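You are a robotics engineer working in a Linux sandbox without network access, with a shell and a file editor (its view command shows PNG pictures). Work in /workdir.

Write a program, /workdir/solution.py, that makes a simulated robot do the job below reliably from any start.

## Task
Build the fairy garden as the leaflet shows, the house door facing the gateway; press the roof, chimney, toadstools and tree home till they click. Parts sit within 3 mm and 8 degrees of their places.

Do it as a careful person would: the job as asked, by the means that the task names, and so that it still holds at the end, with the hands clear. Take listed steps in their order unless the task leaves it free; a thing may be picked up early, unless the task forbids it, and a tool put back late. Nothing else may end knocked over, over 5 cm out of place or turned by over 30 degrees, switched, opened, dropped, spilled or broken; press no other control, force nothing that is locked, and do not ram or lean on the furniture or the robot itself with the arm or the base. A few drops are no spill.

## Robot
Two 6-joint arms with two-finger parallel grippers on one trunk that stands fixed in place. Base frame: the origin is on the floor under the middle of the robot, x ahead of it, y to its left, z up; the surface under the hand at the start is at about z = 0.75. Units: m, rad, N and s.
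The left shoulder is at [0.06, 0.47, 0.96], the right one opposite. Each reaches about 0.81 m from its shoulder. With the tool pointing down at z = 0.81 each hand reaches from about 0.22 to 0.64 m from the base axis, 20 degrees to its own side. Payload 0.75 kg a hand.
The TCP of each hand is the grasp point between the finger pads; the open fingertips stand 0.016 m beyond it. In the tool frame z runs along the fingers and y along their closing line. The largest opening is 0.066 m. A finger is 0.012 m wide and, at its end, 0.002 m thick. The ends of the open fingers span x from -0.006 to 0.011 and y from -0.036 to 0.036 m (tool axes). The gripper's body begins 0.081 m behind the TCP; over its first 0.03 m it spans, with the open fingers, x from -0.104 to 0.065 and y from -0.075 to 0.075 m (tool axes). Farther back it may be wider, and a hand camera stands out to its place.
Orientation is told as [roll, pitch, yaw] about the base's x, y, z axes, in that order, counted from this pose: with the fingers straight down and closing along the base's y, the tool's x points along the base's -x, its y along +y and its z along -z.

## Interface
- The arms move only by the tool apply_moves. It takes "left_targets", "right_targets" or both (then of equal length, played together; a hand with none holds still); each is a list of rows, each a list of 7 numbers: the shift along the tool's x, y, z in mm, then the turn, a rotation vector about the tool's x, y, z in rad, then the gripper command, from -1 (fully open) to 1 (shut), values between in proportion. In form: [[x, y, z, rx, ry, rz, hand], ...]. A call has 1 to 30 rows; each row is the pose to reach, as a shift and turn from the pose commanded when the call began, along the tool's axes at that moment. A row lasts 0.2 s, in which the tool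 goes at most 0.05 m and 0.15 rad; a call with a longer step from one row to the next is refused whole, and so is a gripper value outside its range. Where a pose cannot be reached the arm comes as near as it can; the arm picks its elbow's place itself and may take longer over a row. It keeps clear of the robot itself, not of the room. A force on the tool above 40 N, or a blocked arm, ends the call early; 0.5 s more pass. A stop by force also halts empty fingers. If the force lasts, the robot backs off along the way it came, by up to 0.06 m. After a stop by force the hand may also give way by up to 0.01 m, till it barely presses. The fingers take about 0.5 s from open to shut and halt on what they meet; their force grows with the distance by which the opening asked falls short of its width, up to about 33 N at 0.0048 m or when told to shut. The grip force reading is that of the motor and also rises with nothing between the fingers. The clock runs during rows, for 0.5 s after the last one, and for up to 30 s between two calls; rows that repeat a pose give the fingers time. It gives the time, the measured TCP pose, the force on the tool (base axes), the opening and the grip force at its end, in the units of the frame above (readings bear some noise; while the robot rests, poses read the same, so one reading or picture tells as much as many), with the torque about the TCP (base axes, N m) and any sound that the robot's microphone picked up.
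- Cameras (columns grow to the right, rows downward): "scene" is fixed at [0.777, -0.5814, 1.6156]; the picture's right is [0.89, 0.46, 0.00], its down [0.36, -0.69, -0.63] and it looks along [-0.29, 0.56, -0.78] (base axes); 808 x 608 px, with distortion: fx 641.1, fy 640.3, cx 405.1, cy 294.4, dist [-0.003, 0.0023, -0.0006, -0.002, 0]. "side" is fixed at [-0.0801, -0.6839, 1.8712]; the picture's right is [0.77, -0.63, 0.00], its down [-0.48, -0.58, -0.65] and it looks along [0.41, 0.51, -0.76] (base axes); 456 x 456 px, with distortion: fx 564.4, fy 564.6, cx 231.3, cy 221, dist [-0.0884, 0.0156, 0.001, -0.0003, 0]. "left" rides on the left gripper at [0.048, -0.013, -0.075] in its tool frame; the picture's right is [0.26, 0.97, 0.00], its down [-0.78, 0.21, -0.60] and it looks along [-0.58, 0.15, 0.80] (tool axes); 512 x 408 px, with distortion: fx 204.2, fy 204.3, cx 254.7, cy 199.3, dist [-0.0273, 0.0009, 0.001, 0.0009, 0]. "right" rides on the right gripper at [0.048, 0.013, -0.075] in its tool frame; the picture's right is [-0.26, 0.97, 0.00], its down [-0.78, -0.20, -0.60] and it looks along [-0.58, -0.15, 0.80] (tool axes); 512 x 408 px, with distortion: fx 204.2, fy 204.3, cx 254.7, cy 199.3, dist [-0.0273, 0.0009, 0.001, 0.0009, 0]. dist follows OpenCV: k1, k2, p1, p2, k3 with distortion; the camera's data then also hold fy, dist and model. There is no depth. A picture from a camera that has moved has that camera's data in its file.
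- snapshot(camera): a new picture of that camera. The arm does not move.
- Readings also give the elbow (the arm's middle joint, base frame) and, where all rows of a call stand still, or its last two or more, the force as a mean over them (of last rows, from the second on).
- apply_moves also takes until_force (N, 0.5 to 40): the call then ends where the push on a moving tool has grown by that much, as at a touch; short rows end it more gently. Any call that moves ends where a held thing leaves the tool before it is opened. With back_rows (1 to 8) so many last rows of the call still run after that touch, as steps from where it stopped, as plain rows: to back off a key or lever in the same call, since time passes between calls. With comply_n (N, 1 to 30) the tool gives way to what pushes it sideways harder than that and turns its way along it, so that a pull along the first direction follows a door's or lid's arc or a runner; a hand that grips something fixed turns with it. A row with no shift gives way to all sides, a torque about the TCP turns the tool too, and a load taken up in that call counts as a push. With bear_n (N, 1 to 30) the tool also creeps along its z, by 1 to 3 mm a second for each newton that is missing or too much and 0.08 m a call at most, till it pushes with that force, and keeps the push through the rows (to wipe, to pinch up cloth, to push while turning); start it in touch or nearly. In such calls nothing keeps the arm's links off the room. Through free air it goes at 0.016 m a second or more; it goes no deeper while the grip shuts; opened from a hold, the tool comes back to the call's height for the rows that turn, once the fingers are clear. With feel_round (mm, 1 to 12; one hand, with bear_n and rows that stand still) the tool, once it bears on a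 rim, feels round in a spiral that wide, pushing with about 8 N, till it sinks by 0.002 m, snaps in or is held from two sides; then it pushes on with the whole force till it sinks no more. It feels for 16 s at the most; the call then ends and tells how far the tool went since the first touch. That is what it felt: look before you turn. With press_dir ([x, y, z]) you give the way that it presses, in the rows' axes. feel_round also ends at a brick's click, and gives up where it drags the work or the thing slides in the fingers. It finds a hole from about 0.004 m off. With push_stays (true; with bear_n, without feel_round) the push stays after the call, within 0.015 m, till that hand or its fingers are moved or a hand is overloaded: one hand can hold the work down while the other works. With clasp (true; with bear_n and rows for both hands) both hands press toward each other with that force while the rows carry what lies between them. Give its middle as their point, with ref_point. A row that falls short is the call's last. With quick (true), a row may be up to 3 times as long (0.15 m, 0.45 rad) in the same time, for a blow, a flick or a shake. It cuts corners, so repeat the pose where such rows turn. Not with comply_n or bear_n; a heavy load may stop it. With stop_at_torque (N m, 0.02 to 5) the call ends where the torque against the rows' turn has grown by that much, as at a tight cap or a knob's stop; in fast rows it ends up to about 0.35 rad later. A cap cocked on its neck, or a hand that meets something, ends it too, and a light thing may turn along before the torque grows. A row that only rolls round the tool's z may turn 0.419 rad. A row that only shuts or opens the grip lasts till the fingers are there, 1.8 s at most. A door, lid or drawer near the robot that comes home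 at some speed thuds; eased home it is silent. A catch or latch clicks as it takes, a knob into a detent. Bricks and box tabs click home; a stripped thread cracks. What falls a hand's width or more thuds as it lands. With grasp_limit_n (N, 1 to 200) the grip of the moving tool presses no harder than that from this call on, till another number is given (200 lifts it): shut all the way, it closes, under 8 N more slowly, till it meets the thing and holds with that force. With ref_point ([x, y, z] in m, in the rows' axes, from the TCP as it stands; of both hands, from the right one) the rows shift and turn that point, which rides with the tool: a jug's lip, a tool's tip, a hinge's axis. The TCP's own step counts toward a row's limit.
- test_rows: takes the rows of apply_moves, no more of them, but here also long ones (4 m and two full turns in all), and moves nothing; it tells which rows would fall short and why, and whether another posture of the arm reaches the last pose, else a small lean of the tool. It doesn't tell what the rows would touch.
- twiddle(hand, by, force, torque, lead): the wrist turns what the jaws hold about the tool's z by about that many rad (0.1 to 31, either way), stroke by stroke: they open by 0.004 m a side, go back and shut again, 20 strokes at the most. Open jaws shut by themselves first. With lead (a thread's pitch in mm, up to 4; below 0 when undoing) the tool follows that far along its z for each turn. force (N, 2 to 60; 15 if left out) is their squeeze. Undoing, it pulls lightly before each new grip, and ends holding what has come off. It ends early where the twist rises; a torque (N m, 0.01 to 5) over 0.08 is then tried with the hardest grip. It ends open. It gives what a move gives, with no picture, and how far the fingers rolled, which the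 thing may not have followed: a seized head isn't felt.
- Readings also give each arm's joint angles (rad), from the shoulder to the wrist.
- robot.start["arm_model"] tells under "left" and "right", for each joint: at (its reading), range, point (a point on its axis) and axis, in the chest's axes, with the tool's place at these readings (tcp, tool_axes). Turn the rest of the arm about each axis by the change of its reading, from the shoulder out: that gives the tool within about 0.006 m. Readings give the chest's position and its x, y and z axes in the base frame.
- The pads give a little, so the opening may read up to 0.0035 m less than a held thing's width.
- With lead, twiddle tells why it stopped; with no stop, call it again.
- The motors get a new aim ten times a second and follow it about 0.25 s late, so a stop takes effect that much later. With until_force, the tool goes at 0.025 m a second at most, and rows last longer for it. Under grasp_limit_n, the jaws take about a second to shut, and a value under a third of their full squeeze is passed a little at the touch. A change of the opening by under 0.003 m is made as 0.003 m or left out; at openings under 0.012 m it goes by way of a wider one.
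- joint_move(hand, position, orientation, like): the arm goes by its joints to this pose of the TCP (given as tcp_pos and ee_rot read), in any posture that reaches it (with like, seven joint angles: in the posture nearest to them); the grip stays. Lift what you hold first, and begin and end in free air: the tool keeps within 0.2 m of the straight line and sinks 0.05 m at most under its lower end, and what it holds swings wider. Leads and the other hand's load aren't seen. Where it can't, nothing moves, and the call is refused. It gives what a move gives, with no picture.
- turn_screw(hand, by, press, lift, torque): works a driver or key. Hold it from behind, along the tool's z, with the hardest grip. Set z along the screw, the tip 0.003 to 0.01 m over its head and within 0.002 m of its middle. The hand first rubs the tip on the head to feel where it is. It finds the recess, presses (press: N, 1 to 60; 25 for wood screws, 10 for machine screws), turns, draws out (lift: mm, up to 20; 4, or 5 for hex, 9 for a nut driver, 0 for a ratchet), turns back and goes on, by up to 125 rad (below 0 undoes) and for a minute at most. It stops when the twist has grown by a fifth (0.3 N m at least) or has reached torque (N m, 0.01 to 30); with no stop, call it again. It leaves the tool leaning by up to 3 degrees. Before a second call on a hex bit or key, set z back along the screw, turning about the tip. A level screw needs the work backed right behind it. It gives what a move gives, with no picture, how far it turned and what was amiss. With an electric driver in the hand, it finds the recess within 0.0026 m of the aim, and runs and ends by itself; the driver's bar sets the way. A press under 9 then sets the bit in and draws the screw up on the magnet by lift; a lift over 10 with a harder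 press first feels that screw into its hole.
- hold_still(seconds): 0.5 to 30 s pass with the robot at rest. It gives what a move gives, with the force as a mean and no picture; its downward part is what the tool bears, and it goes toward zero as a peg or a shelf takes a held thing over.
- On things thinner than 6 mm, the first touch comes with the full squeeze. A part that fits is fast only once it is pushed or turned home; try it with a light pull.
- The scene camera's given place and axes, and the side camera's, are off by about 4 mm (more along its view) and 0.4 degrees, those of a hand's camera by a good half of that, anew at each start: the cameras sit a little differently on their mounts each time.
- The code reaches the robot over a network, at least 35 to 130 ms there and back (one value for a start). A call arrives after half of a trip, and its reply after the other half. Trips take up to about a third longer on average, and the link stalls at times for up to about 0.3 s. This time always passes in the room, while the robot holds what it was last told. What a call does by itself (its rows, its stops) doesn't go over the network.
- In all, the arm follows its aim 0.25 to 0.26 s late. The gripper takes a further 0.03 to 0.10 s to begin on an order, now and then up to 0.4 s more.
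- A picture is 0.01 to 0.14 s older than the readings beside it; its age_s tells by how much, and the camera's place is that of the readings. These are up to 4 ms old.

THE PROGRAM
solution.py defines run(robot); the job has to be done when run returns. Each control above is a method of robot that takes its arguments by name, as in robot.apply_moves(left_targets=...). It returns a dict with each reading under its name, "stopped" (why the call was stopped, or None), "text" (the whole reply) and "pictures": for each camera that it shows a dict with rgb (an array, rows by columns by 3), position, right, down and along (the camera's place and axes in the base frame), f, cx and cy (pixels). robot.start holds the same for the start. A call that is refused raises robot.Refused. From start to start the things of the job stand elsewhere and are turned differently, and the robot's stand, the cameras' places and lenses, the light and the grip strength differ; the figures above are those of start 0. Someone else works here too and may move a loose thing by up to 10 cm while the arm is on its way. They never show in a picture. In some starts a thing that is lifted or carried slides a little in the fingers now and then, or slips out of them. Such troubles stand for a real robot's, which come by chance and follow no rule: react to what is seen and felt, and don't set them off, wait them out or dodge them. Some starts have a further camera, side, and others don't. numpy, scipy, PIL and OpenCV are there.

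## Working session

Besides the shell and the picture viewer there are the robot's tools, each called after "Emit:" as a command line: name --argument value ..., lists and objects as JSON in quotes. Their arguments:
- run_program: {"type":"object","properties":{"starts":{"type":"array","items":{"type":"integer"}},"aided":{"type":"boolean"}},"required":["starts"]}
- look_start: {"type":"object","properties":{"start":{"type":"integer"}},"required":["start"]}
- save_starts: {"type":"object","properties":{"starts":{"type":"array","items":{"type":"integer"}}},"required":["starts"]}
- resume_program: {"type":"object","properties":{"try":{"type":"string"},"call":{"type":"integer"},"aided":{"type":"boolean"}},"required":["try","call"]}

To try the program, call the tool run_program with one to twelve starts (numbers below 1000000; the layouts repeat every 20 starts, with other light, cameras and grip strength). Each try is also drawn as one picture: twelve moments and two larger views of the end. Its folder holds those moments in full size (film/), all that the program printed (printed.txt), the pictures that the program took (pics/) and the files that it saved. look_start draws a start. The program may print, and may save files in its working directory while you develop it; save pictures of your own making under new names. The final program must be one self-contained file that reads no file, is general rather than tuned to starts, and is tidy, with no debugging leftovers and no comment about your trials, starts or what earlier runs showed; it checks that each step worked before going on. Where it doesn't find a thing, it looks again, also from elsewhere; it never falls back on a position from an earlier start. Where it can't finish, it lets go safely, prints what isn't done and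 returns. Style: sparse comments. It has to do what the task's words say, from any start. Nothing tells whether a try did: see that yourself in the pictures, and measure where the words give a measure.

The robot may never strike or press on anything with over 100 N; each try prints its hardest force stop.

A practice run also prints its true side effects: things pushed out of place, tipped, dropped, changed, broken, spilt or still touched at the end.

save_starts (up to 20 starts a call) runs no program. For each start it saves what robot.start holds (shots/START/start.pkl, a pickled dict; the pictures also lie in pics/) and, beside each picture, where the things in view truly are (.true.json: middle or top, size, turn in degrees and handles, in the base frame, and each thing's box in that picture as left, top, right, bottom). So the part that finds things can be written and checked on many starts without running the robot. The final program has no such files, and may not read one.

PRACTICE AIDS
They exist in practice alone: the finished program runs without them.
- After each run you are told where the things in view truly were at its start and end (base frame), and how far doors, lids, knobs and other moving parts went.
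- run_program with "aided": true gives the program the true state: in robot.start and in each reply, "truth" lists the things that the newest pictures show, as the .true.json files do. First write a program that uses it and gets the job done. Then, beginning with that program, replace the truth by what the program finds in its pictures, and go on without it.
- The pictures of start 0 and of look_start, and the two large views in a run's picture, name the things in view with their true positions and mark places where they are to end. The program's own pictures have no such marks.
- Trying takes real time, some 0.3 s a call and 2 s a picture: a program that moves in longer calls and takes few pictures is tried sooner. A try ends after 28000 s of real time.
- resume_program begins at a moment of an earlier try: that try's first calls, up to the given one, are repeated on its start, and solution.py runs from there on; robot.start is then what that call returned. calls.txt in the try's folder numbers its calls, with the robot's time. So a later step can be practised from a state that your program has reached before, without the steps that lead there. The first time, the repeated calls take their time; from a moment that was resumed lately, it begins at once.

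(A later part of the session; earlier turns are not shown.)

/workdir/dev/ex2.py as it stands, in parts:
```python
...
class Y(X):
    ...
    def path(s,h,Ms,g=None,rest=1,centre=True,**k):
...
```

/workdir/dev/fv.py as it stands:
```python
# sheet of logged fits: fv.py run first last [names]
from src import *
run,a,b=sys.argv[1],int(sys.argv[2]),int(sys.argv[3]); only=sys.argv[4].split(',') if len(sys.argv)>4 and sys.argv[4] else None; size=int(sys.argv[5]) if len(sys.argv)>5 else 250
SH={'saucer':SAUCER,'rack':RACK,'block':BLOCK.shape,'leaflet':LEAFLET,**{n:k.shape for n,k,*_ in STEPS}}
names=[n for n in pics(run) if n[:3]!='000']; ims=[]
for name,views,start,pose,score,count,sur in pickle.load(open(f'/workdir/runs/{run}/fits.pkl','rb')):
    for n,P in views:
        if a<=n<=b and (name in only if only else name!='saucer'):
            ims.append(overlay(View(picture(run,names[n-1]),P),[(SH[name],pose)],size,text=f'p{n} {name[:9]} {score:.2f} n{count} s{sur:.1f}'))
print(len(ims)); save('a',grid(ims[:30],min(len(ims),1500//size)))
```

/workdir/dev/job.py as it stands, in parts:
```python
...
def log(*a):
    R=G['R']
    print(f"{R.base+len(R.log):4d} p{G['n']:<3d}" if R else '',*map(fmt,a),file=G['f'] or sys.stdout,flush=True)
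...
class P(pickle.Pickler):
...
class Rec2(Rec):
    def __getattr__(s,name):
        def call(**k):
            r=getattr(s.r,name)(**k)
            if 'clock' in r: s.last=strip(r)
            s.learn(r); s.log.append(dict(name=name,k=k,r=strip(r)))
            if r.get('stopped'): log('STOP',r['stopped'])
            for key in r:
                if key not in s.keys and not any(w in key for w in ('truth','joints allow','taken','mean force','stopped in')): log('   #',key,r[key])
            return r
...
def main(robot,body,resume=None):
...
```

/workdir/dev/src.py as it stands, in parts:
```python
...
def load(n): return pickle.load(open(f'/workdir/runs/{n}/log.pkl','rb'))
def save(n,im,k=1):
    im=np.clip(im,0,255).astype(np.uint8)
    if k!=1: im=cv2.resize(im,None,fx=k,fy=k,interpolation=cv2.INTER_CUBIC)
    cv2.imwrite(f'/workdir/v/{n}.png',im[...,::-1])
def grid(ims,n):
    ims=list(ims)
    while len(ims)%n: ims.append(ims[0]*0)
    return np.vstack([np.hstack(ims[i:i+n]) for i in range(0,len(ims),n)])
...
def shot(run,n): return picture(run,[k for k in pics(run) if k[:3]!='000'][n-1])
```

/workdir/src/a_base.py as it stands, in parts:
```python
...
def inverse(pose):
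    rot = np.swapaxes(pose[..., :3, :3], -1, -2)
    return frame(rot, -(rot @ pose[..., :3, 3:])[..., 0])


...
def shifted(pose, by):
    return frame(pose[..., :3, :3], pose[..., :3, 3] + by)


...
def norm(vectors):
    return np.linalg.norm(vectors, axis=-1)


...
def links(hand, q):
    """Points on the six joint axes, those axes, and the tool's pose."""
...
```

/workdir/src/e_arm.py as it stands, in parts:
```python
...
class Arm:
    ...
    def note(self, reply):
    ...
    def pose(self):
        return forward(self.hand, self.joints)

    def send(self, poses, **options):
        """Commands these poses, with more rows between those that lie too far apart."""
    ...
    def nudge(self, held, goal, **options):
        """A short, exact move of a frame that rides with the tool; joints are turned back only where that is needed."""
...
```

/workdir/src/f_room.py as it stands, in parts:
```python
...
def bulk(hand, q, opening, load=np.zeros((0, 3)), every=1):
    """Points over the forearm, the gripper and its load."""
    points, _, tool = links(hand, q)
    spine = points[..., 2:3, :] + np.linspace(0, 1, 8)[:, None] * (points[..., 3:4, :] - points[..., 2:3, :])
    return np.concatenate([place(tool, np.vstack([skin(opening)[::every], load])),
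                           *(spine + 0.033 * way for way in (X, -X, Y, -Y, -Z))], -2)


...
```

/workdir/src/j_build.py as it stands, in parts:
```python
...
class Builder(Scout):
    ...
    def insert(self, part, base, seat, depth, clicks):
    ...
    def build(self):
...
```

Emit:
run_program --starts '[60,61]' --aided true

```text
start 60: the program ran to its end; ended at 1492 s after 920 calls; force stops 7, the hardest at 57 N; side effects: none; picture: runs/018_start60/film.png
truly, at the start (base frame, m): garden saucer middle [0.539, 0.013, 0.767], turned -94.0 degrees; pot house middle [0.506, -0.404, 0.777], turned -88.0 degrees; round stepping stone middle [0.436, -0.342, 0.758], turned 97.0 degrees; square stepping stone middle [0.556, -0.168, 0.758], turned -123.0 degrees; three-sided stepping stone middle [0.507, -0.161, 0.758], turned 79.0 degrees; little flower pot middle [0.708, -0.285, 0.769], turned 154.0 degrees; fence panel middle [0.422, 0.335, 0.78], turned -93.0 degrees; fence panel middle [0.467, 0.333, 0.78], turned -93.0 degrees; fence panel middle [0.512, 0.331, 0.78], turned -93.0 degrees; garden gateway middle [0.557, 0.329, 0.798], turned -93.0 degrees; house roof middle [0.426, -0.239, 0.768], turned 21.0 degrees; chimney middle [0.354, 0.378, 0.756], turned 162.0 degrees; tall stalk middle [0.626, 0.196, 0.757], turned 53.0 degrees; red toadstool cap middle [0.358, -0.066, 0.76], turned -125.0 degrees; short stalk middle [0.628, 0.397, 0.757], turned -4.0 degrees; orange toadstool cap middle [0.268, -0.263, 0.759], turned -140.0 degrees
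truly, at the end (base frame, m): garden saucer middle [0.355, 0.022, 0.767], turned -94.0 degrees; pot house middle [0.222, 0.249, 0.781], turned 137.0 degrees; round stepping stone middle [0.359, 0.047, 0.779], turned 53.0 degrees; square stepping stone middle [0.323, 0.046, 0.779], turned 176.0 degrees; three-sided stepping stone middle [0.287, 0.031, 0.779], turned 26.0 degrees; little flower pot middle [0.541, -0.087, 0.769], turned 156.0 degrees; fence panel middle [0.274, -0.039, 0.79], turned -52.0 degrees; fence panel middle [0.324, -0.074, 0.79], turned -18.0 degrees; fence panel middle [0.366, 0.317, 0.753], turned 76.0 degrees; garden gateway middle [0.258, 0.028, 0.808], turned -94.0 degrees; house roof middle [0.26, 0.239, 0.779], turned 77.0 degrees; chimney middle [0.283, 0.232, 0.777], turned 63.0 degrees; tall stalk middle [0.421, -0.025, 0.799], turned -125.0 degrees; red toadstool cap middle [0.543, -0.269, 0.76], turned 129.0 degrees; short stalk middle [0.573, -0.002, 0.757], turned 22.0 degrees; orange toadstool cap middle [0.268, -0.263, 0.759], turned -140.0 degrees

start 61: the program ran to its end; ended at 956 s after 643 calls; force stops 0; side effects: none; picture: runs/018_start61/film.png
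truly, at the start (base frame, m): garden saucer middle [0.366, 0.008, 0.767], turned 179.0 degrees; pot house middle [0.617, -0.259, 0.777], turned 76.0 degrees; round stepping stone middle [0.518, -0.163, 0.758], turned -68.0 degrees; square stepping stone middle [0.344, 0.173, 0.758], turned -131.0 degrees; three-sided stepping stone middle [0.325, -0.312, 0.758], turned -96.0 degrees; little flower pot middle [0.742, -0.253, 0.769], turned -139.0 degrees; fence panel middle [0.452, 0.365, 0.78], turned -92.0 degrees; fence panel middle [0.497, 0.363, 0.78], turned -92.0 degrees; fence panel middle [0.542, 0.362, 0.78], turned -92.0 degrees; garden gateway middle [0.587, 0.36, 0.798], turned -92.0 degrees; house roof middle [0.579, -0.055, 0.773], turned 65.0 degrees; chimney middle [0.506, 0.451, 0.756], turned 57.0 degrees; tall stalk middle [0.663, 0.282, 0.757], turned -15.0 degrees; red toadstool cap middle [0.414, -0.182, 0.76], turned 136.0 degrees; short stalk middle [0.371, 0.38, 0.757], turned -162.0 degrees; orange toadstool cap middle [0.656, -0.396, 0.759], turned 147.0 degrees
truly, at the end (base frame, m): garden saucer middle [0.366, 0.008, 0.767], turned 178.0 degrees; pot house middle [0.389, -0.051, 0.798], turned -179.0 degrees; round stepping stone middle [0.391, 0.005, 0.779], turned -9.0 degrees; square stepping stone middle [0.388, 0.041, 0.779], turned 179.0 degrees; three-sided stepping stone middle [0.368, 0.07, 0.779], turned 179.0 degrees; little flower pot middle [0.321, 0.036, 0.79], turned -141.0 degrees; fence panel middle [0.3, 0.085, 0.79], turned -139.0 degrees; fence panel middle [0.268, 0.033, 0.79], turned -105.0 degrees; fence panel middle [0.443, 0.073, 0.79], turned -49.0 degrees; garden gateway middle [0.367, 0.104, 0.808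], turned 178.0 degrees; house roof middle [0.389, -0.051, 0.837], turned -9.0 degrees; chimney middle [0.389, -0.051, 0.861], turned 62.0 degrees; tall stalk middle [0.663, 0.282, 0.757], turned -15.0 degrees; red toadstool cap middle [0.414, -0.182, 0.76], turned 136.0 degrees; short stalk middle [0.335, 0.211, 0.757], turned 68.0 degrees; orange toadstool cap middle [0.656, -0.396, 0.759], turned 147.0 degrees
```

```bash
cd /workdir/runs && cut -c1-150 018_start61/dev.txt | awk '/===== house/{p=1} p' | grep -v -e found -e '   at ' -e 'in hand' | head -120
```

```text
 220 p70  ===== house clock 302.70 cpu 36
 223 p71  study house 1.09/5 1.09/5 1.07/5 0.61/2 0.57/3
 223 p71    examine 0.63
 225 p72  door 60 0.48 0.10
 227 p73  door 60 0.48 -0.22
 230 p74  door 20 -1.66 -4.41
 230 p74  direct house right 0.07 left inf 0.1 right 0.0 0.0
 238 p75  pick house right tilt 10.53 shift [-3.8 0.4 3.8] off [-0.0 -0.1 -0.2 0.4 1.1 -0.6] width 45.00 46.00
 253 p77    in [0.4 1.0 5.5 -11.0 4.1 0.1] [-3.3 -2.8 0.7]
 254 p77    in [0.2 0.8 -1.0 -14.4 5.8 3.4] [-5.0 -4.3 0.5]
 255 p77    press 4 [0.5 1.0 -1.1 -15.2 5.9 4.0] [-2.1 -1.9 6.3]
 258 p79    seated False [-0.3 1.6 0.6 -12.4 23.3 -4.9] | true-est [0.2 0.5 0.5] yaw 5 tilt 2 z 21.0
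 263 p81    left 0.79 [-0.4 1.6 -0.8 28.4 12.5 17.3] | true-est [-0.0 -0.4 0.0] yaw 5 tilt 0 z 21.0
 263 p81  ===== roof clock 370.10 cpu 38
 266 p82  study roof 1.29/6 0.81/10 0.34/11 0.22/10 0.13/8
 266 p82    examine 0.80
 266 p82  direct roof right 1.63 left inf 0.4 right 0.3 0.2
 274 p83  pick roof right tilt 27.69 shift [-0.6 0.0 -0.5] off [1.0 0.3 -0.1 2.7 3.3 -1.7] width 56.40 58.00
 289 p87    in [-0.1 0.8 3.3 -13.5 -4.1 -1.4] [-1.4 -5.6 0.7]
 290 p87    in [0.2 1.1 2.1 -14.1 -9.1 -3.2] [-3.8 -7.3 5.1]
 291 p87    press 8 [-0.0 1.1 1.5 -14.0 -9.2 -6.8] [-0.9 -5.3 10.4]
 292 p87     # heard snap
 292 p87    press 16 [-0.3 0.9 0.1 -8.7 -1.8 -12.4] [-0.1 -3.4 18.8]
 293 p87    press 24 [-1.2 1.4 -5.7 -1.5 12.9 -18.8] [1.2 -2.4 25.6]
 294 p87    press 32 [-13.9 4.2 -33.3 12.7 75.9 -22.2] [4.6 6.8 18.4]
 297 p89    seated False [-4.9 3.9 -40.1 12.0 74.3 -13.4] | true-est [-3.6 3.2 40.7] yaw 175 tilt 0 z 68.0
 302 p91    left 0.86 [-0.2 1.5 0.3 -21.3 -9.7 0.0] | true-est [0.2 -1.4 0.5] yaw 174 tilt 0 z 68.0
 302 p91  ===== chimney clock 426.20 cpu 40
 305 p92  study chimney 1.39/4 1.39/4 1.03/505 0.98/505 0.97/505
 305 p92    examine 0.79
 305 p92  direct chimney left 30.30 left 0.0 0.1 right inf 0.0
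 305 p92    via left 2.90 0.01 [317.7 215.1 755.1] False
 313 p93  pick chimney left tilt 3.88 shift [0.0 -0.8 -1.8] off [0.7 -1.6 -0.6 2.4 3.4 0.1] width 13.50 14.80
 317 p93  put chimney [-0.2 0.9 -1.0 1.0 -2.7 2.5] [-2.1 3.1 10.7]
 322 p94  study chimney 1.49/3 1.48/3 0.82/8 0.82/8 0.57/264
 322 p94    examine 0.83
 322 p94  direct chimney left 0.91 left 0.0 0.1 right inf 0.0
 330 p95  pick chimney left tilt 34.44 shift [-0.1 0.1 -0.9] off [-0.1 -0.2 -1.4 1.2 -6.7 -4.0] width 13.50 14.80
 342 p99    in [-0.5 0.1 6.0 -8.0 -4.4 7.1] [-1.2 2.1 3.5]
 343 p99    in [-0.2 0.2 0.9 -6.0 -3.0 8.5] [-1.0 3.5 3.0]
 344 p99    press 8 [-0.4 0.3 0.7 -6.0 -3.2 6.0] [0.1 0.9 11.1]
 345 p99     # heard snap
 345 p99    press 16 [0.1 0.5 -0.7 -2.7 -6.0 7.5] [1.9 -1.9 18.2]
 346 p99    press 24 [0.4 1.2 -2.8 6.1 -17.5 3.0] [2.6 -2.9 24.5]
 347 p99    press 32 [1.0 3.2 -8.4 23.4 -32.7 -4.5] [3.5 -5.4 30.0]
 350 p101   seated False [1.3 3.9 -0.6 165.7 -43.7 -3.0] | true-est [0.9 1.7 0.6] yaw -116 tilt 0 z 98.0
 355 p103   left 0.80 [1.1 -1.0 -0.9 7.5 -3.4 -0.0] | true-est [-0.8 0.9 -0.2] yaw -116 tilt 0 z 97.0
 355 p103 ===== tall stalk clock 499.60 cpu 43
 358 p104 study tall stalk 1.28/5 1.13/3 1.12/3 0.70/121 0.66/119
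 358 p104   examine 0.71 0.59
 358 p104 direct tall stalk left 60.63 left 40.8 0.1 right inf 0.0
 358 p104   via left 44.11 40.91 [289.6 214.8 757.4] False
 358 p104 MISHAP the tall stalk can't be gripped
 364 p105 study tall stalk 1.25/2 1.18/3 1.18/3 0.78/88 0.69/86
 364 p105   examine 0.74 0.67
 364 p105 direct tall stalk left 60.75 left 37.8 0.1 right inf 0.0
 364 p105   via left 41.74 38.66 [274.8 250.4 757.4] False
 364 p105 MISHAP the tall stalk can't be gripped
 370 p106 study tall stalk 1.28/1 1.17/3 1.17/3 0.70/88 0.70/87
 370 p106   examine 0.72 0.66
 370 p106 direct tall stalk left 58.83 left 39.0 0.1 right inf 0.0
 370 p106   via left 42.89 39.70 [289.6 214.8 757.4] False
 370 p106 MISHAP the tall stalk can't be gripped
 374 p106 ===== short stalk clock 551.20 cpu 50
 376 p107 study short stalk 1.27/4 1.04/6 1.03/6 0.35/347 0.27/346
 376 p107   examine 0.74 0.61
 376 p107 direct short stalk left 2.71 left 0.0 0.0 right inf 0.0
 384 p108 pick short stalk left tilt 34.72 shift [0.2 0.5 -0.1] off [-0.9 0.5 -1.1 1.8 -2.9 -0.6] width 13.50 14.80
 386 p108    # left hand out of reach, approached as far as the arm can row 26 (row 26: the arm would meet the robot's body; short by 0.007 m and 0.0 
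 386 p108 MISHAP a move fell short
 392 p108 put short stalk [0.8 -0.7 -0.3 1.9 -0.8 5.3] [-3.9 5.3 11.6]
 398 p109 study short stalk 1.24/3 1.05/4 1.04/4 0.78/414 0.70/443
 398 p109   examine 0.75 0.61
 398 p109 direct short stalk left 1.30 left 0.0 0.0 right inf 0.0
 406 p110 pick short stalk left tilt 35.03 shift [0.5 0.2 0.1] off [-0.3 0.2 -2.1 1.9 3.7 -3.8] width 13.50 14.80
 408 p110    # left hand out of reach, approached as far as the arm can row 24 (row 24: the arm would meet the robot's body; short by 0.008 m and 0.0 
 408 p110 MISHAP a move fell short
 414 p110 put short stalk [0.1 0.2 1.3 -3.8 2.1 1.0] [-4.2 3.9 11.9]
 420 p111 study short stalk 1.19/0 1.19/0 1.07/3 0.73/408 0.72/416
 420 p111   examine 0.75 0.63
 420 p111 direct short stalk left 1.30 left 0.0 0.0 right inf 0.0
 428 p112 pick short stalk left tilt 35.21 shift [0.0 0.1 0.6] off [0.1 -0.1 -2.3 5.4 -5.8 -2.9] width 13.50 14.80
 430 p112    # left hand out of reach, approached as far as the arm can row 24 (row 24: the arm would meet the robot's body; short by 0.01 m and 0.0 r
 430 p112 MISHAP a move fell short
 436 p112 put short stalk [1.2 0.0 1.5 0.2 -1.0 2.2] [-1.4 2.3 10.4]
 440 p112 ===== flower pot clock 667.60 cpu 53
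 442 p113 study flower pot 1.84/4 0.95/13 0.75/2 0.73/14 0.48/5
 442 p113   examine 0.85
 442 p113 direct flower pot right 1.86 left inf 0.0 right 1.4 0.0
 450 p114 pick flower pot right tilt 38.91 shift [-1.6 0.0 0.1] off [-0.9 1.1 -0.7 -6.6 -4.9 5.5] width 30.00 32.00
 462 p116   in [0.0 0.5 5.0 2.2 -12.2 -2.2] [-0.3 -0.8 0.9]
 463 p116   in [-0.4 0.7 -1.0 1.9 -12.7 -1.1] [-0.8 -1.2 1.7]
 464 p116   press 4 [-0.6 0.6 -1.8 1.8 -11.4 -0.9] [-0.3 -0.9 6.5]
 467 p118   seated False [-0.6 0.3 -0.9 -4.9 -1.1 -5.1] | true-est [0.3 1.0 6.3] yaw 41 tilt 1 z 21.0
 472 p120   left 0.79 [-0.4 0.4 -1.5 2.7 10.4 -0.0] | true-est [0.9 0.6 5.4] yaw 41 tilt 0 z 21.0
 472 p120 ===== tree clock 715.10 cpu 55
 475 p121 study tree 1.22/5 1.04/9 0.94/11 0.61/243 0.51/235
 475 p121   examine 0.66
 475 p121 direct tree left 27.81 left 24.3 0.5 right inf 0.6
 475 p121   via left 27.25 24.46 [282.9 258.8 755.3] False
 483 p122 pick tree left tilt 16.64 shift [-2.7 -4.3 3.0] off [1.0 0.4 -4.1 -9.1 0.4 0.6] width 11.20 12.00
 487 p122 put tree [-0.9 -0.2 -5.9 5.1 -0.4 5.1] [-0.8 1.8 3.1]
 492 p123 study tree 1.21/7 1.21/5 1.10/7 1.09/9 0.95/12
 492 p123   examine 0.63
 492 p123 direct tree left 1.09 left 0.2 0.5 right inf 0.6
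 501 p124 pick tree left tilt 39.65 shift [-0.4 -0.5 2.4] off [-0.6 -0.2 -0.3 -0.9 -0.1 0.3] width 11.00 12.00
 514 p128   in [-0.2 0.1 4.4 14.1 10.2 -8.9] [-2.4 2.7 1.7]
 515 p128   in [-0.2 -0.7 1.9 11.5 11.5 -9.5] [-6.9 8.9 6.8]
 516 p128   press 8 [-0.1 -0.7 1.1 13.1 12.9 -15.8] [-4.0 6.4 12.1]
 517 p128    # heard snap
 517 p128   press 16 [-0.7 0.5 -5.2 24.5 9.7 -25.4] [-0.3 0.9 17.0]
 518 p128   press 24 [-0.0 2.1 -14.4 36.5 7.7 -28.6] [0.2 -1.6 22.2]
 519 p128   press 32 [0.6 2.3 -14.7 41.2 -0.1 -38.4] [-4.5 4.3 38.0]
 522 p130   seated False [1.1 5.5 -4.3 78.9 -10.7 -43.8] 
 527 p132   left 0.71 [0.3 -0.5 -1.6 -7.7 -15.8 -0.0] 
 527 p132 ===== fence 1 clock 801.90 cpu 61
 527 p132 direct fence 1 left 0.04 left 0.0 0.0 right inf 0.1
 536 p133 pick fence 1 left tilt 0.63 shift [-0.4 1.5 -1.7] off [0.0 -0.5 0.6 2.2 0.3 2.1] width 4.20 5.60
 545 p135   in [0.3 -0.2 6.4 -3.9 -1.3 2.4] [-0.7 -0.1 5.5]
 546 p135   in [0.8 -0.2 5.5 -5.0 -2.0 3.2] [-4.3 4.5 13.5]
```

```bash
cd /workdir/runs && cut -c1-150 018_start60/dev.txt | grep -v -e found -e '   at ' -e 'in hand' -e '  in \[' -e examine -e 'press [48]' -e 'press 16' -e 'press 24' | head -150 | cut -c1-135
```

```text
  36 p16  rack 0.67 leaflet 0.56
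  36 p16  bay [535.7 14.2 750.0] [360.0 20.0 750.0] 4.53 ['red cap']
  38 p17  study red cap 1.80/1 1.35/5 0.57/7 0.46/7 0.44/8
  38 p17  direct red cap right 0.02 left 0.1 0.0 right 0.0 0.0
  38 p17    via right 0.02 0.00 [540.0 -270.0 750.0] False
  46 p18  pick red cap right tilt 0.50 shift [0.2 0.6 -1.2] off [0.4 0.4 -0.2 1.6 0.3 0.3] width 38.80 40.00
  50 p18  put red cap [0.9 0.6 -0.8 1.0 -1.0 -2.6] [-1.4 -1.3 8.5]
  62 p19  rim left 0.03 6.70 [1.2 -0.7 3.6 -9.0 -5.0 8.7]
  63 p19    dragged [-3.1 -1.2 3.8 -7.4 13.2 -5.6] [10.2 -3.0 2.9] 6.00
  87 p29  ===== round stone clock 167.90 cpu 31
  89 p30  study round stone 1.14/1 0.68/4 0.22/84 0.12/277 0.05/90
  89 p30  direct round stone right 0.22 left inf 0.0 right 0.0 0.1
  97 p31  pick round stone right tilt 9.73 shift [-1.0 1.4 0.4] off [-0.5 -0.9 -0.8 4.3 0.8 -3.5] width 22.80 24.00
 111 p35    seated False [1.6 1.1 7.7 25.4 -3.7 6.3] | true-est [-0.6 -0.5 0.8] yaw 142 tilt 1 z 29.0
 129 p39    seated False [-0.8 -1.2 2.3 4.4 0.8 4.9] | true-est [-1.0 0.8 0.2] yaw 142 tilt 12 z 21.0
 134 p41    left 0.74 [0.6 -0.2 -0.9 -0.7 -21.1 -0.0] | true-est [0.4 0.2 -0.5] yaw 141 tilt 0 z 21.0
 134 p41  ===== square stone clock 226.30 cpu 33
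 137 p42  study square stone 1.23/0 1.22/1 1.20/1 0.84/2 0.36/306
 137 p42  direct square stone right 0.28 left inf 0.0 right 0.1 0.1
 145 p43  pick square stone right tilt 11.47 shift [0.1 1.0 -0.6] off [-0.7 0.8 -0.2 -4.8 -1.4 3.1] width 20.90 22.00
 159 p47    seated False [0.3 0.7 0.2 -9.1 -71.8 6.7] | true-est [-0.3 0.4 0.3] yaw -90 tilt 1 z 22.0
 164 p49    left 0.82 [0.4 0.1 -0.8 -27.5 -1.6 -22.6] | true-est [-1.0 -0.0 -0.5] yaw -90 tilt 0 z 21.0
 164 p49  ===== three-sided stone clock 267.50 cpu 35
 167 p50  study three-sided stone 1.37/1 1.33/3 0.89/3 0.53/13 0.18/69
 167 p50  direct three-sided stone right 0.01 left inf 0.0 right 0.0 0.0
 175 p51  pick three-sided stone right tilt 0.43 shift [-0.6 1.4 -1.2] off [-0.0 0.1 0.4 -1.6 -4.4 3.1] width 23.30 24.60
 191 p55    seated False [0.2 0.7 2.0 14.2 30.5 0.5] | true-est [-0.3 0.1 0.4] yaw 119 tilt 2 z 23.0
 196 p57    left 0.81 [0.8 -0.1 -1.1 -17.8 -6.3 -8.6] | true-est [-0.9 0.5 -0.5] yaw 119 tilt 0 z 21.0
 196 p57  ===== house clock 313.50 cpu 37
 199 p58  study house 1.14/5 1.13/5 0.82/5 0.79/5 0.79/5
 201 p59  door 260 11.40 2.67
 201 p59  direct house right 1.36 left inf 0.0 right 0.0 0.1
 209 p60  pick house right tilt 10.41 shift [-0.6 1.2 7.2] off [0.2 -0.2 -0.3 -3.3 -0.3 1.0] width 45.80 46.00
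 223 p64    seated False [0.2 -0.8 3.5 43.0 -17.2 -2.4] | true-est [-0.4 0.0 0.5] yaw 3 tilt 7 z 20.0
 228 p66    left 0.76 [-0.5 0.2 -0.6 -5.9 13.0 -15.8] | true-est [-0.5 0.7 0.0] yaw 3 tilt 0 z 21.0
 228 p66  ===== roof clock 359.50 cpu 39
 231 p67  study roof 1.91/1 1.53/2 1.04/6 0.32/17 0.32/9
 231 p67  direct roof right 0.50 left inf 0.2 right 0.0 0.4
 239 p68  pick roof right tilt 15.25 shift [-0.3 0.4 1.4] off [1.3 0.8 0.8 0.2 4.3 -0.6] width 56.60 58.00
 255 p74    seated False [2.0 3.2 7.3 13.0 -17.2 -7.4] | true-est [1.6 0.2 0.2] yaw 54 tilt 1 z 75.0
 273 p78    seated False [3.5 3.3 7.3 38.3 -23.1 8.5] | true-est [1.6 0.1 0.3] yaw 55 tilt 3 z 73.0
 284 p80     # heard snap
 285 p80    press 32 [-4.9 -3.0 -28.9 -51.3 44.8 -14.5] [1.9 0.9 29.0]
 288 p82    seated False [-2.8 -0.4 -38.2 -91.3 74.0 -14.5] | true-est [-0.0 1.5 40.5] yaw 55 tilt 1 z 71.0
 293 p84    left 0.80 [0.6 0.2 -1.4 -18.7 5.4 -0.0] | true-est [0.8 1.1 -0.8] yaw 55 tilt 0 z 68.0
 293 p84  ===== chimney clock 437.10 cpu 41
 296 p85  study chimney 1.61/1 1.59/1 1.59/1 0.75/9 0.42/493
 296 p85  direct chimney left 0.98 left 0.1 0.1 right inf 0.1
 304 p86  pick chimney left tilt 28.60 shift [-0.4 0.1 -0.7] off [-0.6 0.2 -1.0 2.6 -4.1 -5.0] width 13.40 14.80
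 322 p92    seated False [1.4 -1.2 7.2 -11.6 -10.9 -11.7] | true-est [0.9 -0.5 -0.8] yaw 167 tilt 2 z 104.0
 338 p96    seated False [0.8 -1.7 7.9 -24.6 -6.5 9.7] | true-est [1.0 -0.6 -0.3] yaw 168 tilt 2 z 105.0
 352 p98     # heard snap
 354 p98    press 32 [3.4 2.4 -8.9 27.3 -26.6 -20.9] [-2.2 -0.6 35.8]
 356 p99  MISHAP the saucer isn't where it was
 364 p99  put chimney [1.8 -0.7 1.7 -2.6 0.8 -0.8] [-2.3 3.6 14.1]
 370 p100 study chimney 1.05/8 1.00/8 0.90/7 0.44/332 0.40/326
 370 p100 direct chimney left 1.00 left 0.0 0.1 right inf 0.1
 378 p101 pick chimney left tilt 28.80 shift [9.1 -12.6 -6.1] off [0.6 -0.1 0.2 -1.2 0.2 -0.7] width 9.20 14.80
 381 p101 MISHAP the chimney isn't between the fingers
 387 p102 study chimney 1.08/4 1.07/4 0.96/8 0.49/321 0.73/7
 387 p102 direct chimney left 0.95 left 0.0 0.1 right inf 0.1
 395 p103 pick chimney left tilt 34.97 shift [10.7 -10.8 -5.5] off [0.1 -0.6 -0.0 1.3 -15.6 0.7] width 8.80 14.80
 398 p103 MISHAP the chimney isn't between the fingers
 402 p103 ===== tall stalk clock 582.80 cpu 45
 404 p104 study tall stalk 0.88/85 1.10/2 0.85/86 1.07/2 0.99/5
 404 p104 direct tall stalk left 43.79 left 1.5 0.5 right inf 0.0
 404 p104   via left 5.51 2.39 [300.0 417.2 757.4] False
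 412 p105 pick tall stalk left tilt 14.87 shift [-0.6 0.2 0.7] off [-0.3 -0.7 -0.3 -0.4 -5.6 2.4] width 53.40 54.50
 416 p105 put tall stalk [-0.5 0.2 -0.9 -1.9 -2.2 -5.7] [-0.1 0.3 17.0]
 421 p106 study tall stalk 1.30/10 1.29/10 1.09/11 0.24/395 0.20/422
 421 p106 direct tall stalk left 1.23 left 0.1 0.5 right inf 0.0
 427 p107 STOP stopped in row 3 (left hand): the force on the tool passed its limit at 43 N (the readings are from after the stop); the
 427 p107    # stops so far 1, the hardest at 43 N
 427 p107 MISHAP stopped in row 3 (left hand): the force on the tool passed its limit at 43 N (the readings are from after the stop); t
 428 p107    # stops so far 1, the hardest at 43 N
 429 p107    # stops so far 1, the hardest at 43 N
 430 p107    # stops so far 1, the hardest at 43 N
 431 p107    # stops so far 1, the hardest at 43 N
 432 p107    # stops so far 1, the hardest at 43 N
 433 p108 study tall stalk 1.11/487 1.06/484 1.15/1 1.02/2 1.02/2
 433 p108 direct tall stalk left 1.22 left 0.1 0.5 right inf 0.0
 434 p108    # stops so far 1, the hardest at 43 N
 436 p109    # stops so far 1, the hardest at 43 N
 437 p109    # stops so far 1, the hardest at 43 N
 438 p109    # stops so far 1, the hardest at 43 N
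 439 p109    # stops so far 1, the hardest at 43 N
 440 p109    # stops so far 1, the hardest at 43 N
 441 p109    # stops so far 1, the hardest at 43 N
 441 p109 pick tall stalk left tilt 34.80 shift [-0.9 -0.8 1.6] off [-1.0 7.5 -8.1 -14.3 -26.0 -29.4] width 13.20 14.80
 442 p109    # stops so far 1, the hardest at 43 N
 443 p109    # stops so far 1, the hardest at 43 N
 444 p109    # stops so far 1, the hardest at 43 N
 445 p109    # stops so far 1, the hardest at 43 N
 448 p111    # stops so far 1, the hardest at 43 N
 449 p111    # stops so far 1, the hardest at 43 N
 452 p113    # stops so far 1, the hardest at 43 N
 453 p113    # stops so far 1, the hardest at 43 N
 454 p113    # stops so far 1, the hardest at 43 N
 455 p113    # stops so far 1, the hardest at 43 N
 456 p113    # heard snap
 456 p113    # stops so far 1, the hardest at 43 N
 457 p113    # stops so far 1, the hardest at 43 N
 458 p113    # stops so far 1, the hardest at 43 N
 458 p113   press 32 [-7.0 -2.4 -20.4 -45.1 81.3 20.2] [1.7 -5.6 39.4]
 459 p113    # stops so far 1, the hardest at 43 N
 461 p115 MISHAP the tall stalk has slipped in the fingers
 462 p115    # stops so far 1, the hardest at 43 N
 463 p115    # stops so far 1, the hardest at 43 N
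 464 p115    # stops so far 1, the hardest at 43 N
 465 p115    # stops so far 1, the hardest at 43 N
 466 p115    # stops so far 1, the hardest at 43 N
 466 p115   risk left 10.59 28 False
 467 p115 STOP stopped in row 5 (left hand): the arm was blocked; the commanded pose is now the measured one
 467 p115    # stops so far 2, the hardest at 43 N
 467 p115 MISHAP stopped in row 5 (left hand): the arm was blocked; the commanded pose is now the measured one
 468 p115    # stops so far 2, the hardest at 43 N
 469 p115    # stops so far 2, the hardest at 43 N
 470 p115    # stops so far 2, the hardest at 43 N
 471 p115    # stops so far 2, the hardest at 43 N
 471 p115 ===== short stalk clock 689.60 cpu 50
 472 p115    # stops so far 2, the hardest at 43 N
 473 p116 study short stalk 1.23/1 1.06/3 0.66/2 0.01/47 -0.07/46
 473 p116 direct short stalk left 49.55 left 0.9 0.2 right inf 0.0
 473 p116   via left 5.06 1.77 [293.0 283.1 757.4] False
 474 p116    # stops so far 2, the hardest at 43 N
 476 p117    # stops so far 2, the hardest at 43 N
 477 p117    # stops so far 2, the hardest at 43 N
 478 p117    # stops so far 2, the hardest at 43 N
 479 p117    # stops so far 2, the hardest at 43 N
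 480 p117    # stops so far 2, the hardest at 43 N
 481 p117    # stops so far 2, the hardest at 43 N
 481 p117 pick short stalk left tilt 0.26 shift [0.3 0.8 -0.5] off [1.0 2.3 1.9 -9.7 1.1 1.7] width 35.30 36.50
 482 p117    # stops so far 2, the hardest at 43 N
 483 p117    # stops so far 2, the hardest at 43 N
 484 p117    # stops so far 2, the hardest at 43 N
 485 p117    # stops so far 2, the hardest at 43 N
 485 p117 put short stalk [1.6 0.4 1.0 1.6 3.5 4.8] [-4.1 4.8 21.4]
 486 p117    # stops so far 2, the hardest at 43 N
 487 p117    # stops so far 2, the hardest at 43 N
 488 p117    # stops so far 2, the hardest at 43 N
 489 p117    # stops so far 2, the hardest at 43 N
 490 p118 study short stalk 0.78/418 0.74/418 0.74/448 0.70/449 0.65/449
 491 p118    # stops so far 2, the hardest at 43 N
 492 p119 study short stalk 1.18/1 1.09/3 1.02/3 0.61/456 0.60/427
 492 p119 direct short stalk left 1.30 left 0.1 0.2 right inf 0.0
 493 p119    # stops so far 2, the hardest at 43 N
 495 p120    # stops so far 2, the hardest at 43 N
 496 p120    # stops so far 2, the hardest at 43 N
 497 p120    # stops so far 2, the hardest at 43 N
 498 p120    # stops so far 2, the hardest at 43 N
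```

```bash
cd /workdir/dev && sed -i "s/'mean force','stopped in')): log/'mean force','stopped in','stops so far')): log/" job.py && cat > at.py <<'E'
from src import *
def state(run,call):
    s,lg=load(run)
    class R: start=s
    arms={h:Arm(R,h) for h in HANDS}
    for e in lg[:call]:
        if 'left_tcp_pos' in e['r']:
            for a in arms.values(): a.note(e['r'])
    return arms,lg
E
python - <<'E'
from at import *
for run,c in (('018_start61',386),('018_start61',408),('018_start61',430),('018_start60',427),('018_start60',467)):
    arms,lg=state(run,c); a=arms['left']; P=bulk('left',a.q,a.width); pts=links('left',a.q)[0]
    print(c,'tcp',a.pose[:3,3]*1000,'z',a.pose[:3,2],'q',a.q,'wrist',pts[3]*1000,'F',a.force)
    k=norm(P[:,:2]).argmin(); print('    nearest axis',P[k]*1000,norm(P[k,:2]),'min x',P[P[:,0].argmin()]*1000, 'lowest body',P[SKIN_SIDE[:,1].tolist().index(0):][P[SKIN_SIDE[:,1].tolist().index(0):,2].argmin()]*1000)
    if run[-2:]=='60': print('   ',lg[c-1]['r']['stopped'])
r='018_start60'
save('a',grid([shot(r,n)['rgb'] for n in (106,107,100,101,99,115)],3))
E
grep -n -e STOP -e MISHAP ../runs/018_start60/dev.txt | tail -n +9 | cut -c1-130
```

```text
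386 tcp [265.22 -33.81 840.53] z [ 0.83  0.15 -0.54] q [-1.5   0.91  1.17  1.02  1.38 -1.98] wrist [100.02 -63.94 948.69] F [-0.5  4.2  3.1]
    nearest axis [ 61.44  10.54 990.74] 0.06233492463851494 min x [  47.48  196.75 1095.86] lowest body [175.89 -72.26 820.82]
408 tcp [267.15 -37.22 841.36] z [ 0.82  0.14 -0.55] q [-1.49  0.91  1.16  1.01  1.37 -1.98] wrist [102.93 -65.2  951.57] F [-0.4 -0.8  1.2]
    nearest axis [ 63.93   9.69 992.83] 0.06465496287428968 min x [  48.91  196.91 1095.97] lowest body [177.47 -75.54 823.06]
430 tcp [266.89 -35.6  842.74] z [ 0.83  0.14 -0.54] q [-1.49  0.91  1.17  1.03  1.37 -1.99] wrist [101.14 -63.88 950.55] F [ 0.1 -0.6  0.6]
    nearest axis [ 62.39  10.74 992.35] 0.06330898643815419 min x [  48.02  197.27 1096.83] lowest body [177.54 -74.06 823.13]
427 tcp [304.87 366.24 778.73] z [ 0.05  0.53 -0.85] q [-0.73  0.41  2.24  0.56  0.93  0.37] wrist [295.67 260.75 948.1 ] F [-0.1 -0.2  6.5]
    nearest axis [276.45 190.76 833.  ] 0.3358758118962383 min x [ 156.33  355.16 1212.25] lowest body [278.75 217.17 790.61]
    stopped in row 3 (left hand): the force on the tool passed its limit at 43 N (the readings are from after the stop); the commanded pose is now the measured one
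467 tcp [395.44 -38.14 819.87] z [ 0.73  0.13 -0.67] q [-1.23  1.03  0.92  0.91  1.2  -1.66] wrist [248.84 -63.85 953.08] F [ 0.8 -1.1  0.9]
    nearest axis [ 176.01   48.75 1000.67] 0.18263451153280938 min x [ 122.9   198.88 1064.13] lowest body [303.46 -75.05 814.98]
    stopped in row 5 (left hand): the arm was blocked; the commanded pose is now the measured one
299: 506 p122 MISHAP the saucer isn't where it was
362: 554 p128 STOP stopped in row 2 (left hand): the force on the tool passed its limit at 41 N (the readings are from after the s
365: 554 p128 MISHAP stopped in row 2 (left hand): the force on the tool passed its limit at 41 N (the readings are from after the
397: 584 p132 MISHAP the saucer isn't where it was
427: 610 p135 MISHAP the saucer isn't where it was
456: 636 p138 MISHAP the saucer isn't where it was
485: 662 p141 MISHAP the saucer isn't where it was
515: 689 p145 MISHAP the saucer isn't where it was
549: 721 p151 MISHAP the tree has slipped in the fingers
611: 769 p159 MISHAP the tree has slipped in the fingers
734: 867 p179 MISHAP the saucer isn't where it was
742: 874 p179 STOP stopped in row 23 (left hand): the force on the tool passed its limit at 47 N (the readings are from after the 
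744: 874 p179 MISHAP stopped in row 23 (left hand): the force on the tool passed its limit at 47 N (the readings are from after th
749: 878 p179 STOP stopped in row 6 (left hand): the force on the tool passed its limit at 57 N (the readings are from after the s
751: 878 p179 MISHAP stopped in row 6 (left hand): the force on the tool passed its limit at 57 N (the readings are from after the
756: 882 p179 STOP stopped in row 6 (left hand): the force on the tool passed its limit at 46 N (the readings are from after the s
758: 882 p179 MISHAP stopped in row 6 (left hand): the force on the tool passed its limit at 46 N (the readings are from after the
763: 886 p179 STOP stopped in row 6 (left hand): the force on the tool passed its limit at 55 N (the readings are from after the s
765: 886 p179 MISHAP stopped in row 6 (left hand): the force on the tool passed its limit at 55 N (the readings are from after the
770: 890 p179 STOP stopped in row 6 (left hand): the force on the tool passed its limit at 40 N (the readings are from after the s
772: 890 p179 MISHAP stopped in row 6 (left hand): the force on the tool passed its limit at 40 N (the readings are from after the
```

View /workdir/v/a.png

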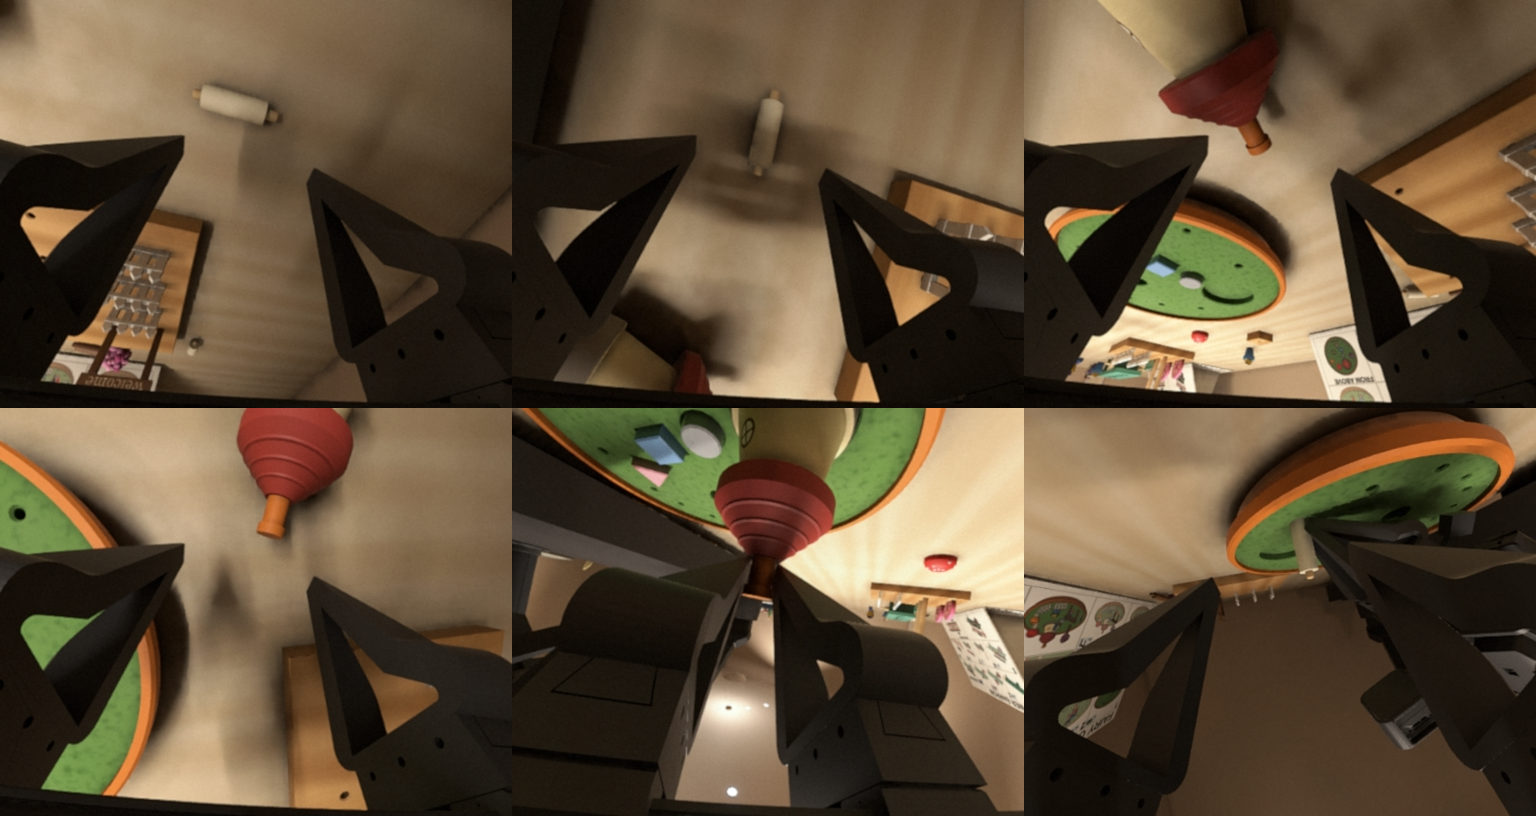

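```bash
cd /workdir/dev && grep -E ' p(7[0-9]|80) ' ../runs/018_start60/dev.txt | grep -v press | cut -c1-140 | head -40; python fv.py 018_start60 69 76 "house,roof" 300
```

```text
 244 p70    in hand 0.76 [1.4 1.8 -0.1 -19.8 -0.7 9.2]
 248 p72    in hand 0.76 [1.1 1.8 -0.7 -15.8 -0.7 8.7]
 248 p72    at [0.3 -0.5 3.4 -8.2 -11.0 -3.2] | true-est [0.4 -0.3 0.1] yaw 54 tilt 1 z 78.0
 249 p72    at [0.4 0.2 1.9 -6.7 -11.9 -2.5] | true-est [0.9 0.6 -0.5] yaw 54 tilt 1 z 76.0
 250 p72    in [1.3 1.9 7.3 2.1 -16.7 -2.1] [1.5 0.7 2.1]
 251 p72    in [1.8 2.5 7.2 5.1 -18.7 -3.0] [-1.4 -1.8 6.6]
 255 p74    in hand 0.76 [1.3 2.0 -0.4 -20.8 0.6 11.6]
 255 p74    seated False [2.0 3.2 7.3 13.0 -17.2 -7.4] | true-est [1.6 0.2 0.2] yaw 54 tilt 1 z 75.0
 260 p76    in hand 0.76 [1.5 1.8 -0.6 -17.3 4.4 9.2]
 260 p76    at [1.5 0.4 4.8 7.3 1.0 1.1] | true-est [0.8 0.1 -0.3] yaw 54 tilt 1 z 79.0
 261 p76    at [0.4 -0.8 0.8 5.2 3.2 1.9] | true-est [1.6 0.2 -0.3] yaw 54 tilt 1 z 75.0
 262 p76    at [0.5 -0.4 0.9 7.8 2.5 1.9] | true-est [1.1 0.0 -0.5] yaw 54 tilt 1 z 75.0
 263 p76    at [0.5 -0.4 1.1 7.9 2.5 1.8] | true-est [1.0 -0.0 0.4] yaw 54 tilt 1 z 75.0
 264 p76    at [-1.4 0.5 0.9 12.3 11.6 2.2] | true-est [0.9 -0.2 -0.5] yaw 54 tilt 2 z 75.0
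 265 p76    at [-0.0 -1.9 0.4 4.3 7.0 1.4] | true-est [1.7 -0.5 0.1] yaw 54 tilt 1 z 74.0
 266 p76    at [-0.5 -0.5 0.7 10.4 8.2 2.5] | true-est [1.0 -0.1 -0.2] yaw 54 tilt 2 z 75.0
 268 p76    in [1.8 2.3 8.7 24.2 -2.3 3.8] [3.5 5.9 0.2]
 269 p76    in [3.2 3.0 6.9 35.3 -15.8 8.1] [3.6 5.3 2.8]
 273 p78    in hand 0.76 [1.4 2.0 -0.5 -17.5 1.9 10.2]
 273 p78    seated False [3.5 3.3 7.3 38.3 -23.1 8.5] | true-est [1.6 0.1 0.3] yaw 55 tilt 3 z 73.0
 278 p80    in hand 0.75 [1.4 1.5 -0.6 -16.5 3.3 9.9]
 278 p80    at [1.0 0.8 7.1 3.6 -6.7 -0.4] | true-est [1.6 0.2 0.5] yaw 54 tilt 1 z 81.0
 279 p80    at [0.4 0.2 2.8 -3.5 -1.7 -0.7] | true-est [1.0 0.6 -0.1] yaw 54 tilt 1 z 77.0
 280 p80    in [0.6 0.7 2.3 -7.4 1.1 0.1] [-5.0 -5.9 -0.4]
 281 p80    in [1.5 1.5 1.8 -7.6 -0.8 0.2] [-5.6 -7.5 4.4]
 284 p80     # heard snap
16
```

View /workdir/v/a.png

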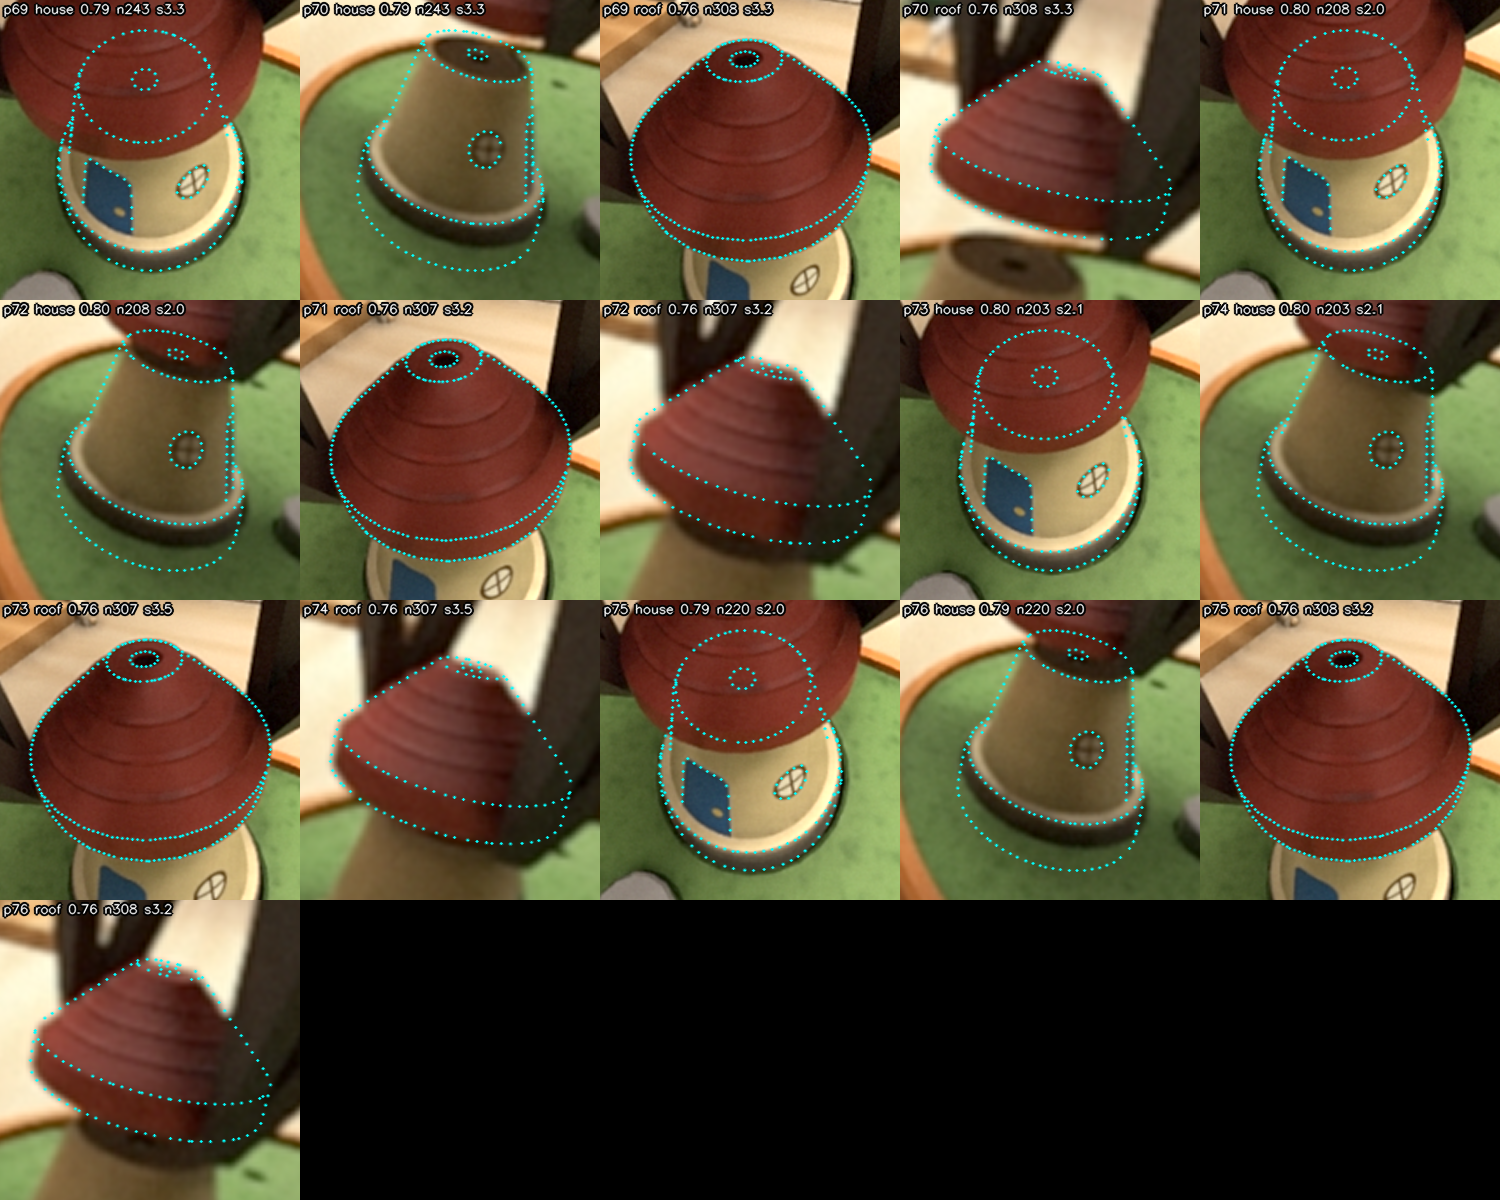

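```bash
cd /workdir && cat > solution.py <<'E'
import os; os.environ['OMP_NUM_THREADS']=os.environ['OPENBLAS_NUM_THREADS']='1'
import sys; sys.path.insert(0,'/workdir/dev')
from job import *
class Done(Exception): pass
def plunge(self,part,goal,depth,clicks):
    arm=part.base; entry=shifted(goal,depth*Z)
    for off in ((2,0),(0,2.2),(-2,0),(0,-2.2),(2.5,2.5),(-2.5,-2.5),(0,0)):
        e=shifted(entry,np.r_[off,0]*MM)
        arm.go(shifted(e,0.012*Z)@inverse(part.seat),step=0.006)
        for h in (7,3.5,1.5): arm.nudge(part.seat,shifted(e,h*MM*Z))
        a=gap(entry,part.pose); t=arm.reply['clock']
        try: arm.send([arm.command]*2,bear_n=6,feel_round=5,press_dir=list(arm.command[:3,:3].T@-Z))
        except Mishap as m: log('M',m)
        log('FEEL from',a[:3]/MM,'to',gap(entry,part.pose)/MM,'F',arm.force,'t',arm.reply['clock']-t)
        if off==(2,0): log(arm.reply['text'])
        if arm.reply.get('heard'): break
        arm.way=np.zeros(6)
    raise Done
Builder.plunge=plunge
def run(robot): main(robot,lambda B:B.build(),('018_start60',228))
E
```

```text
(no output)
```

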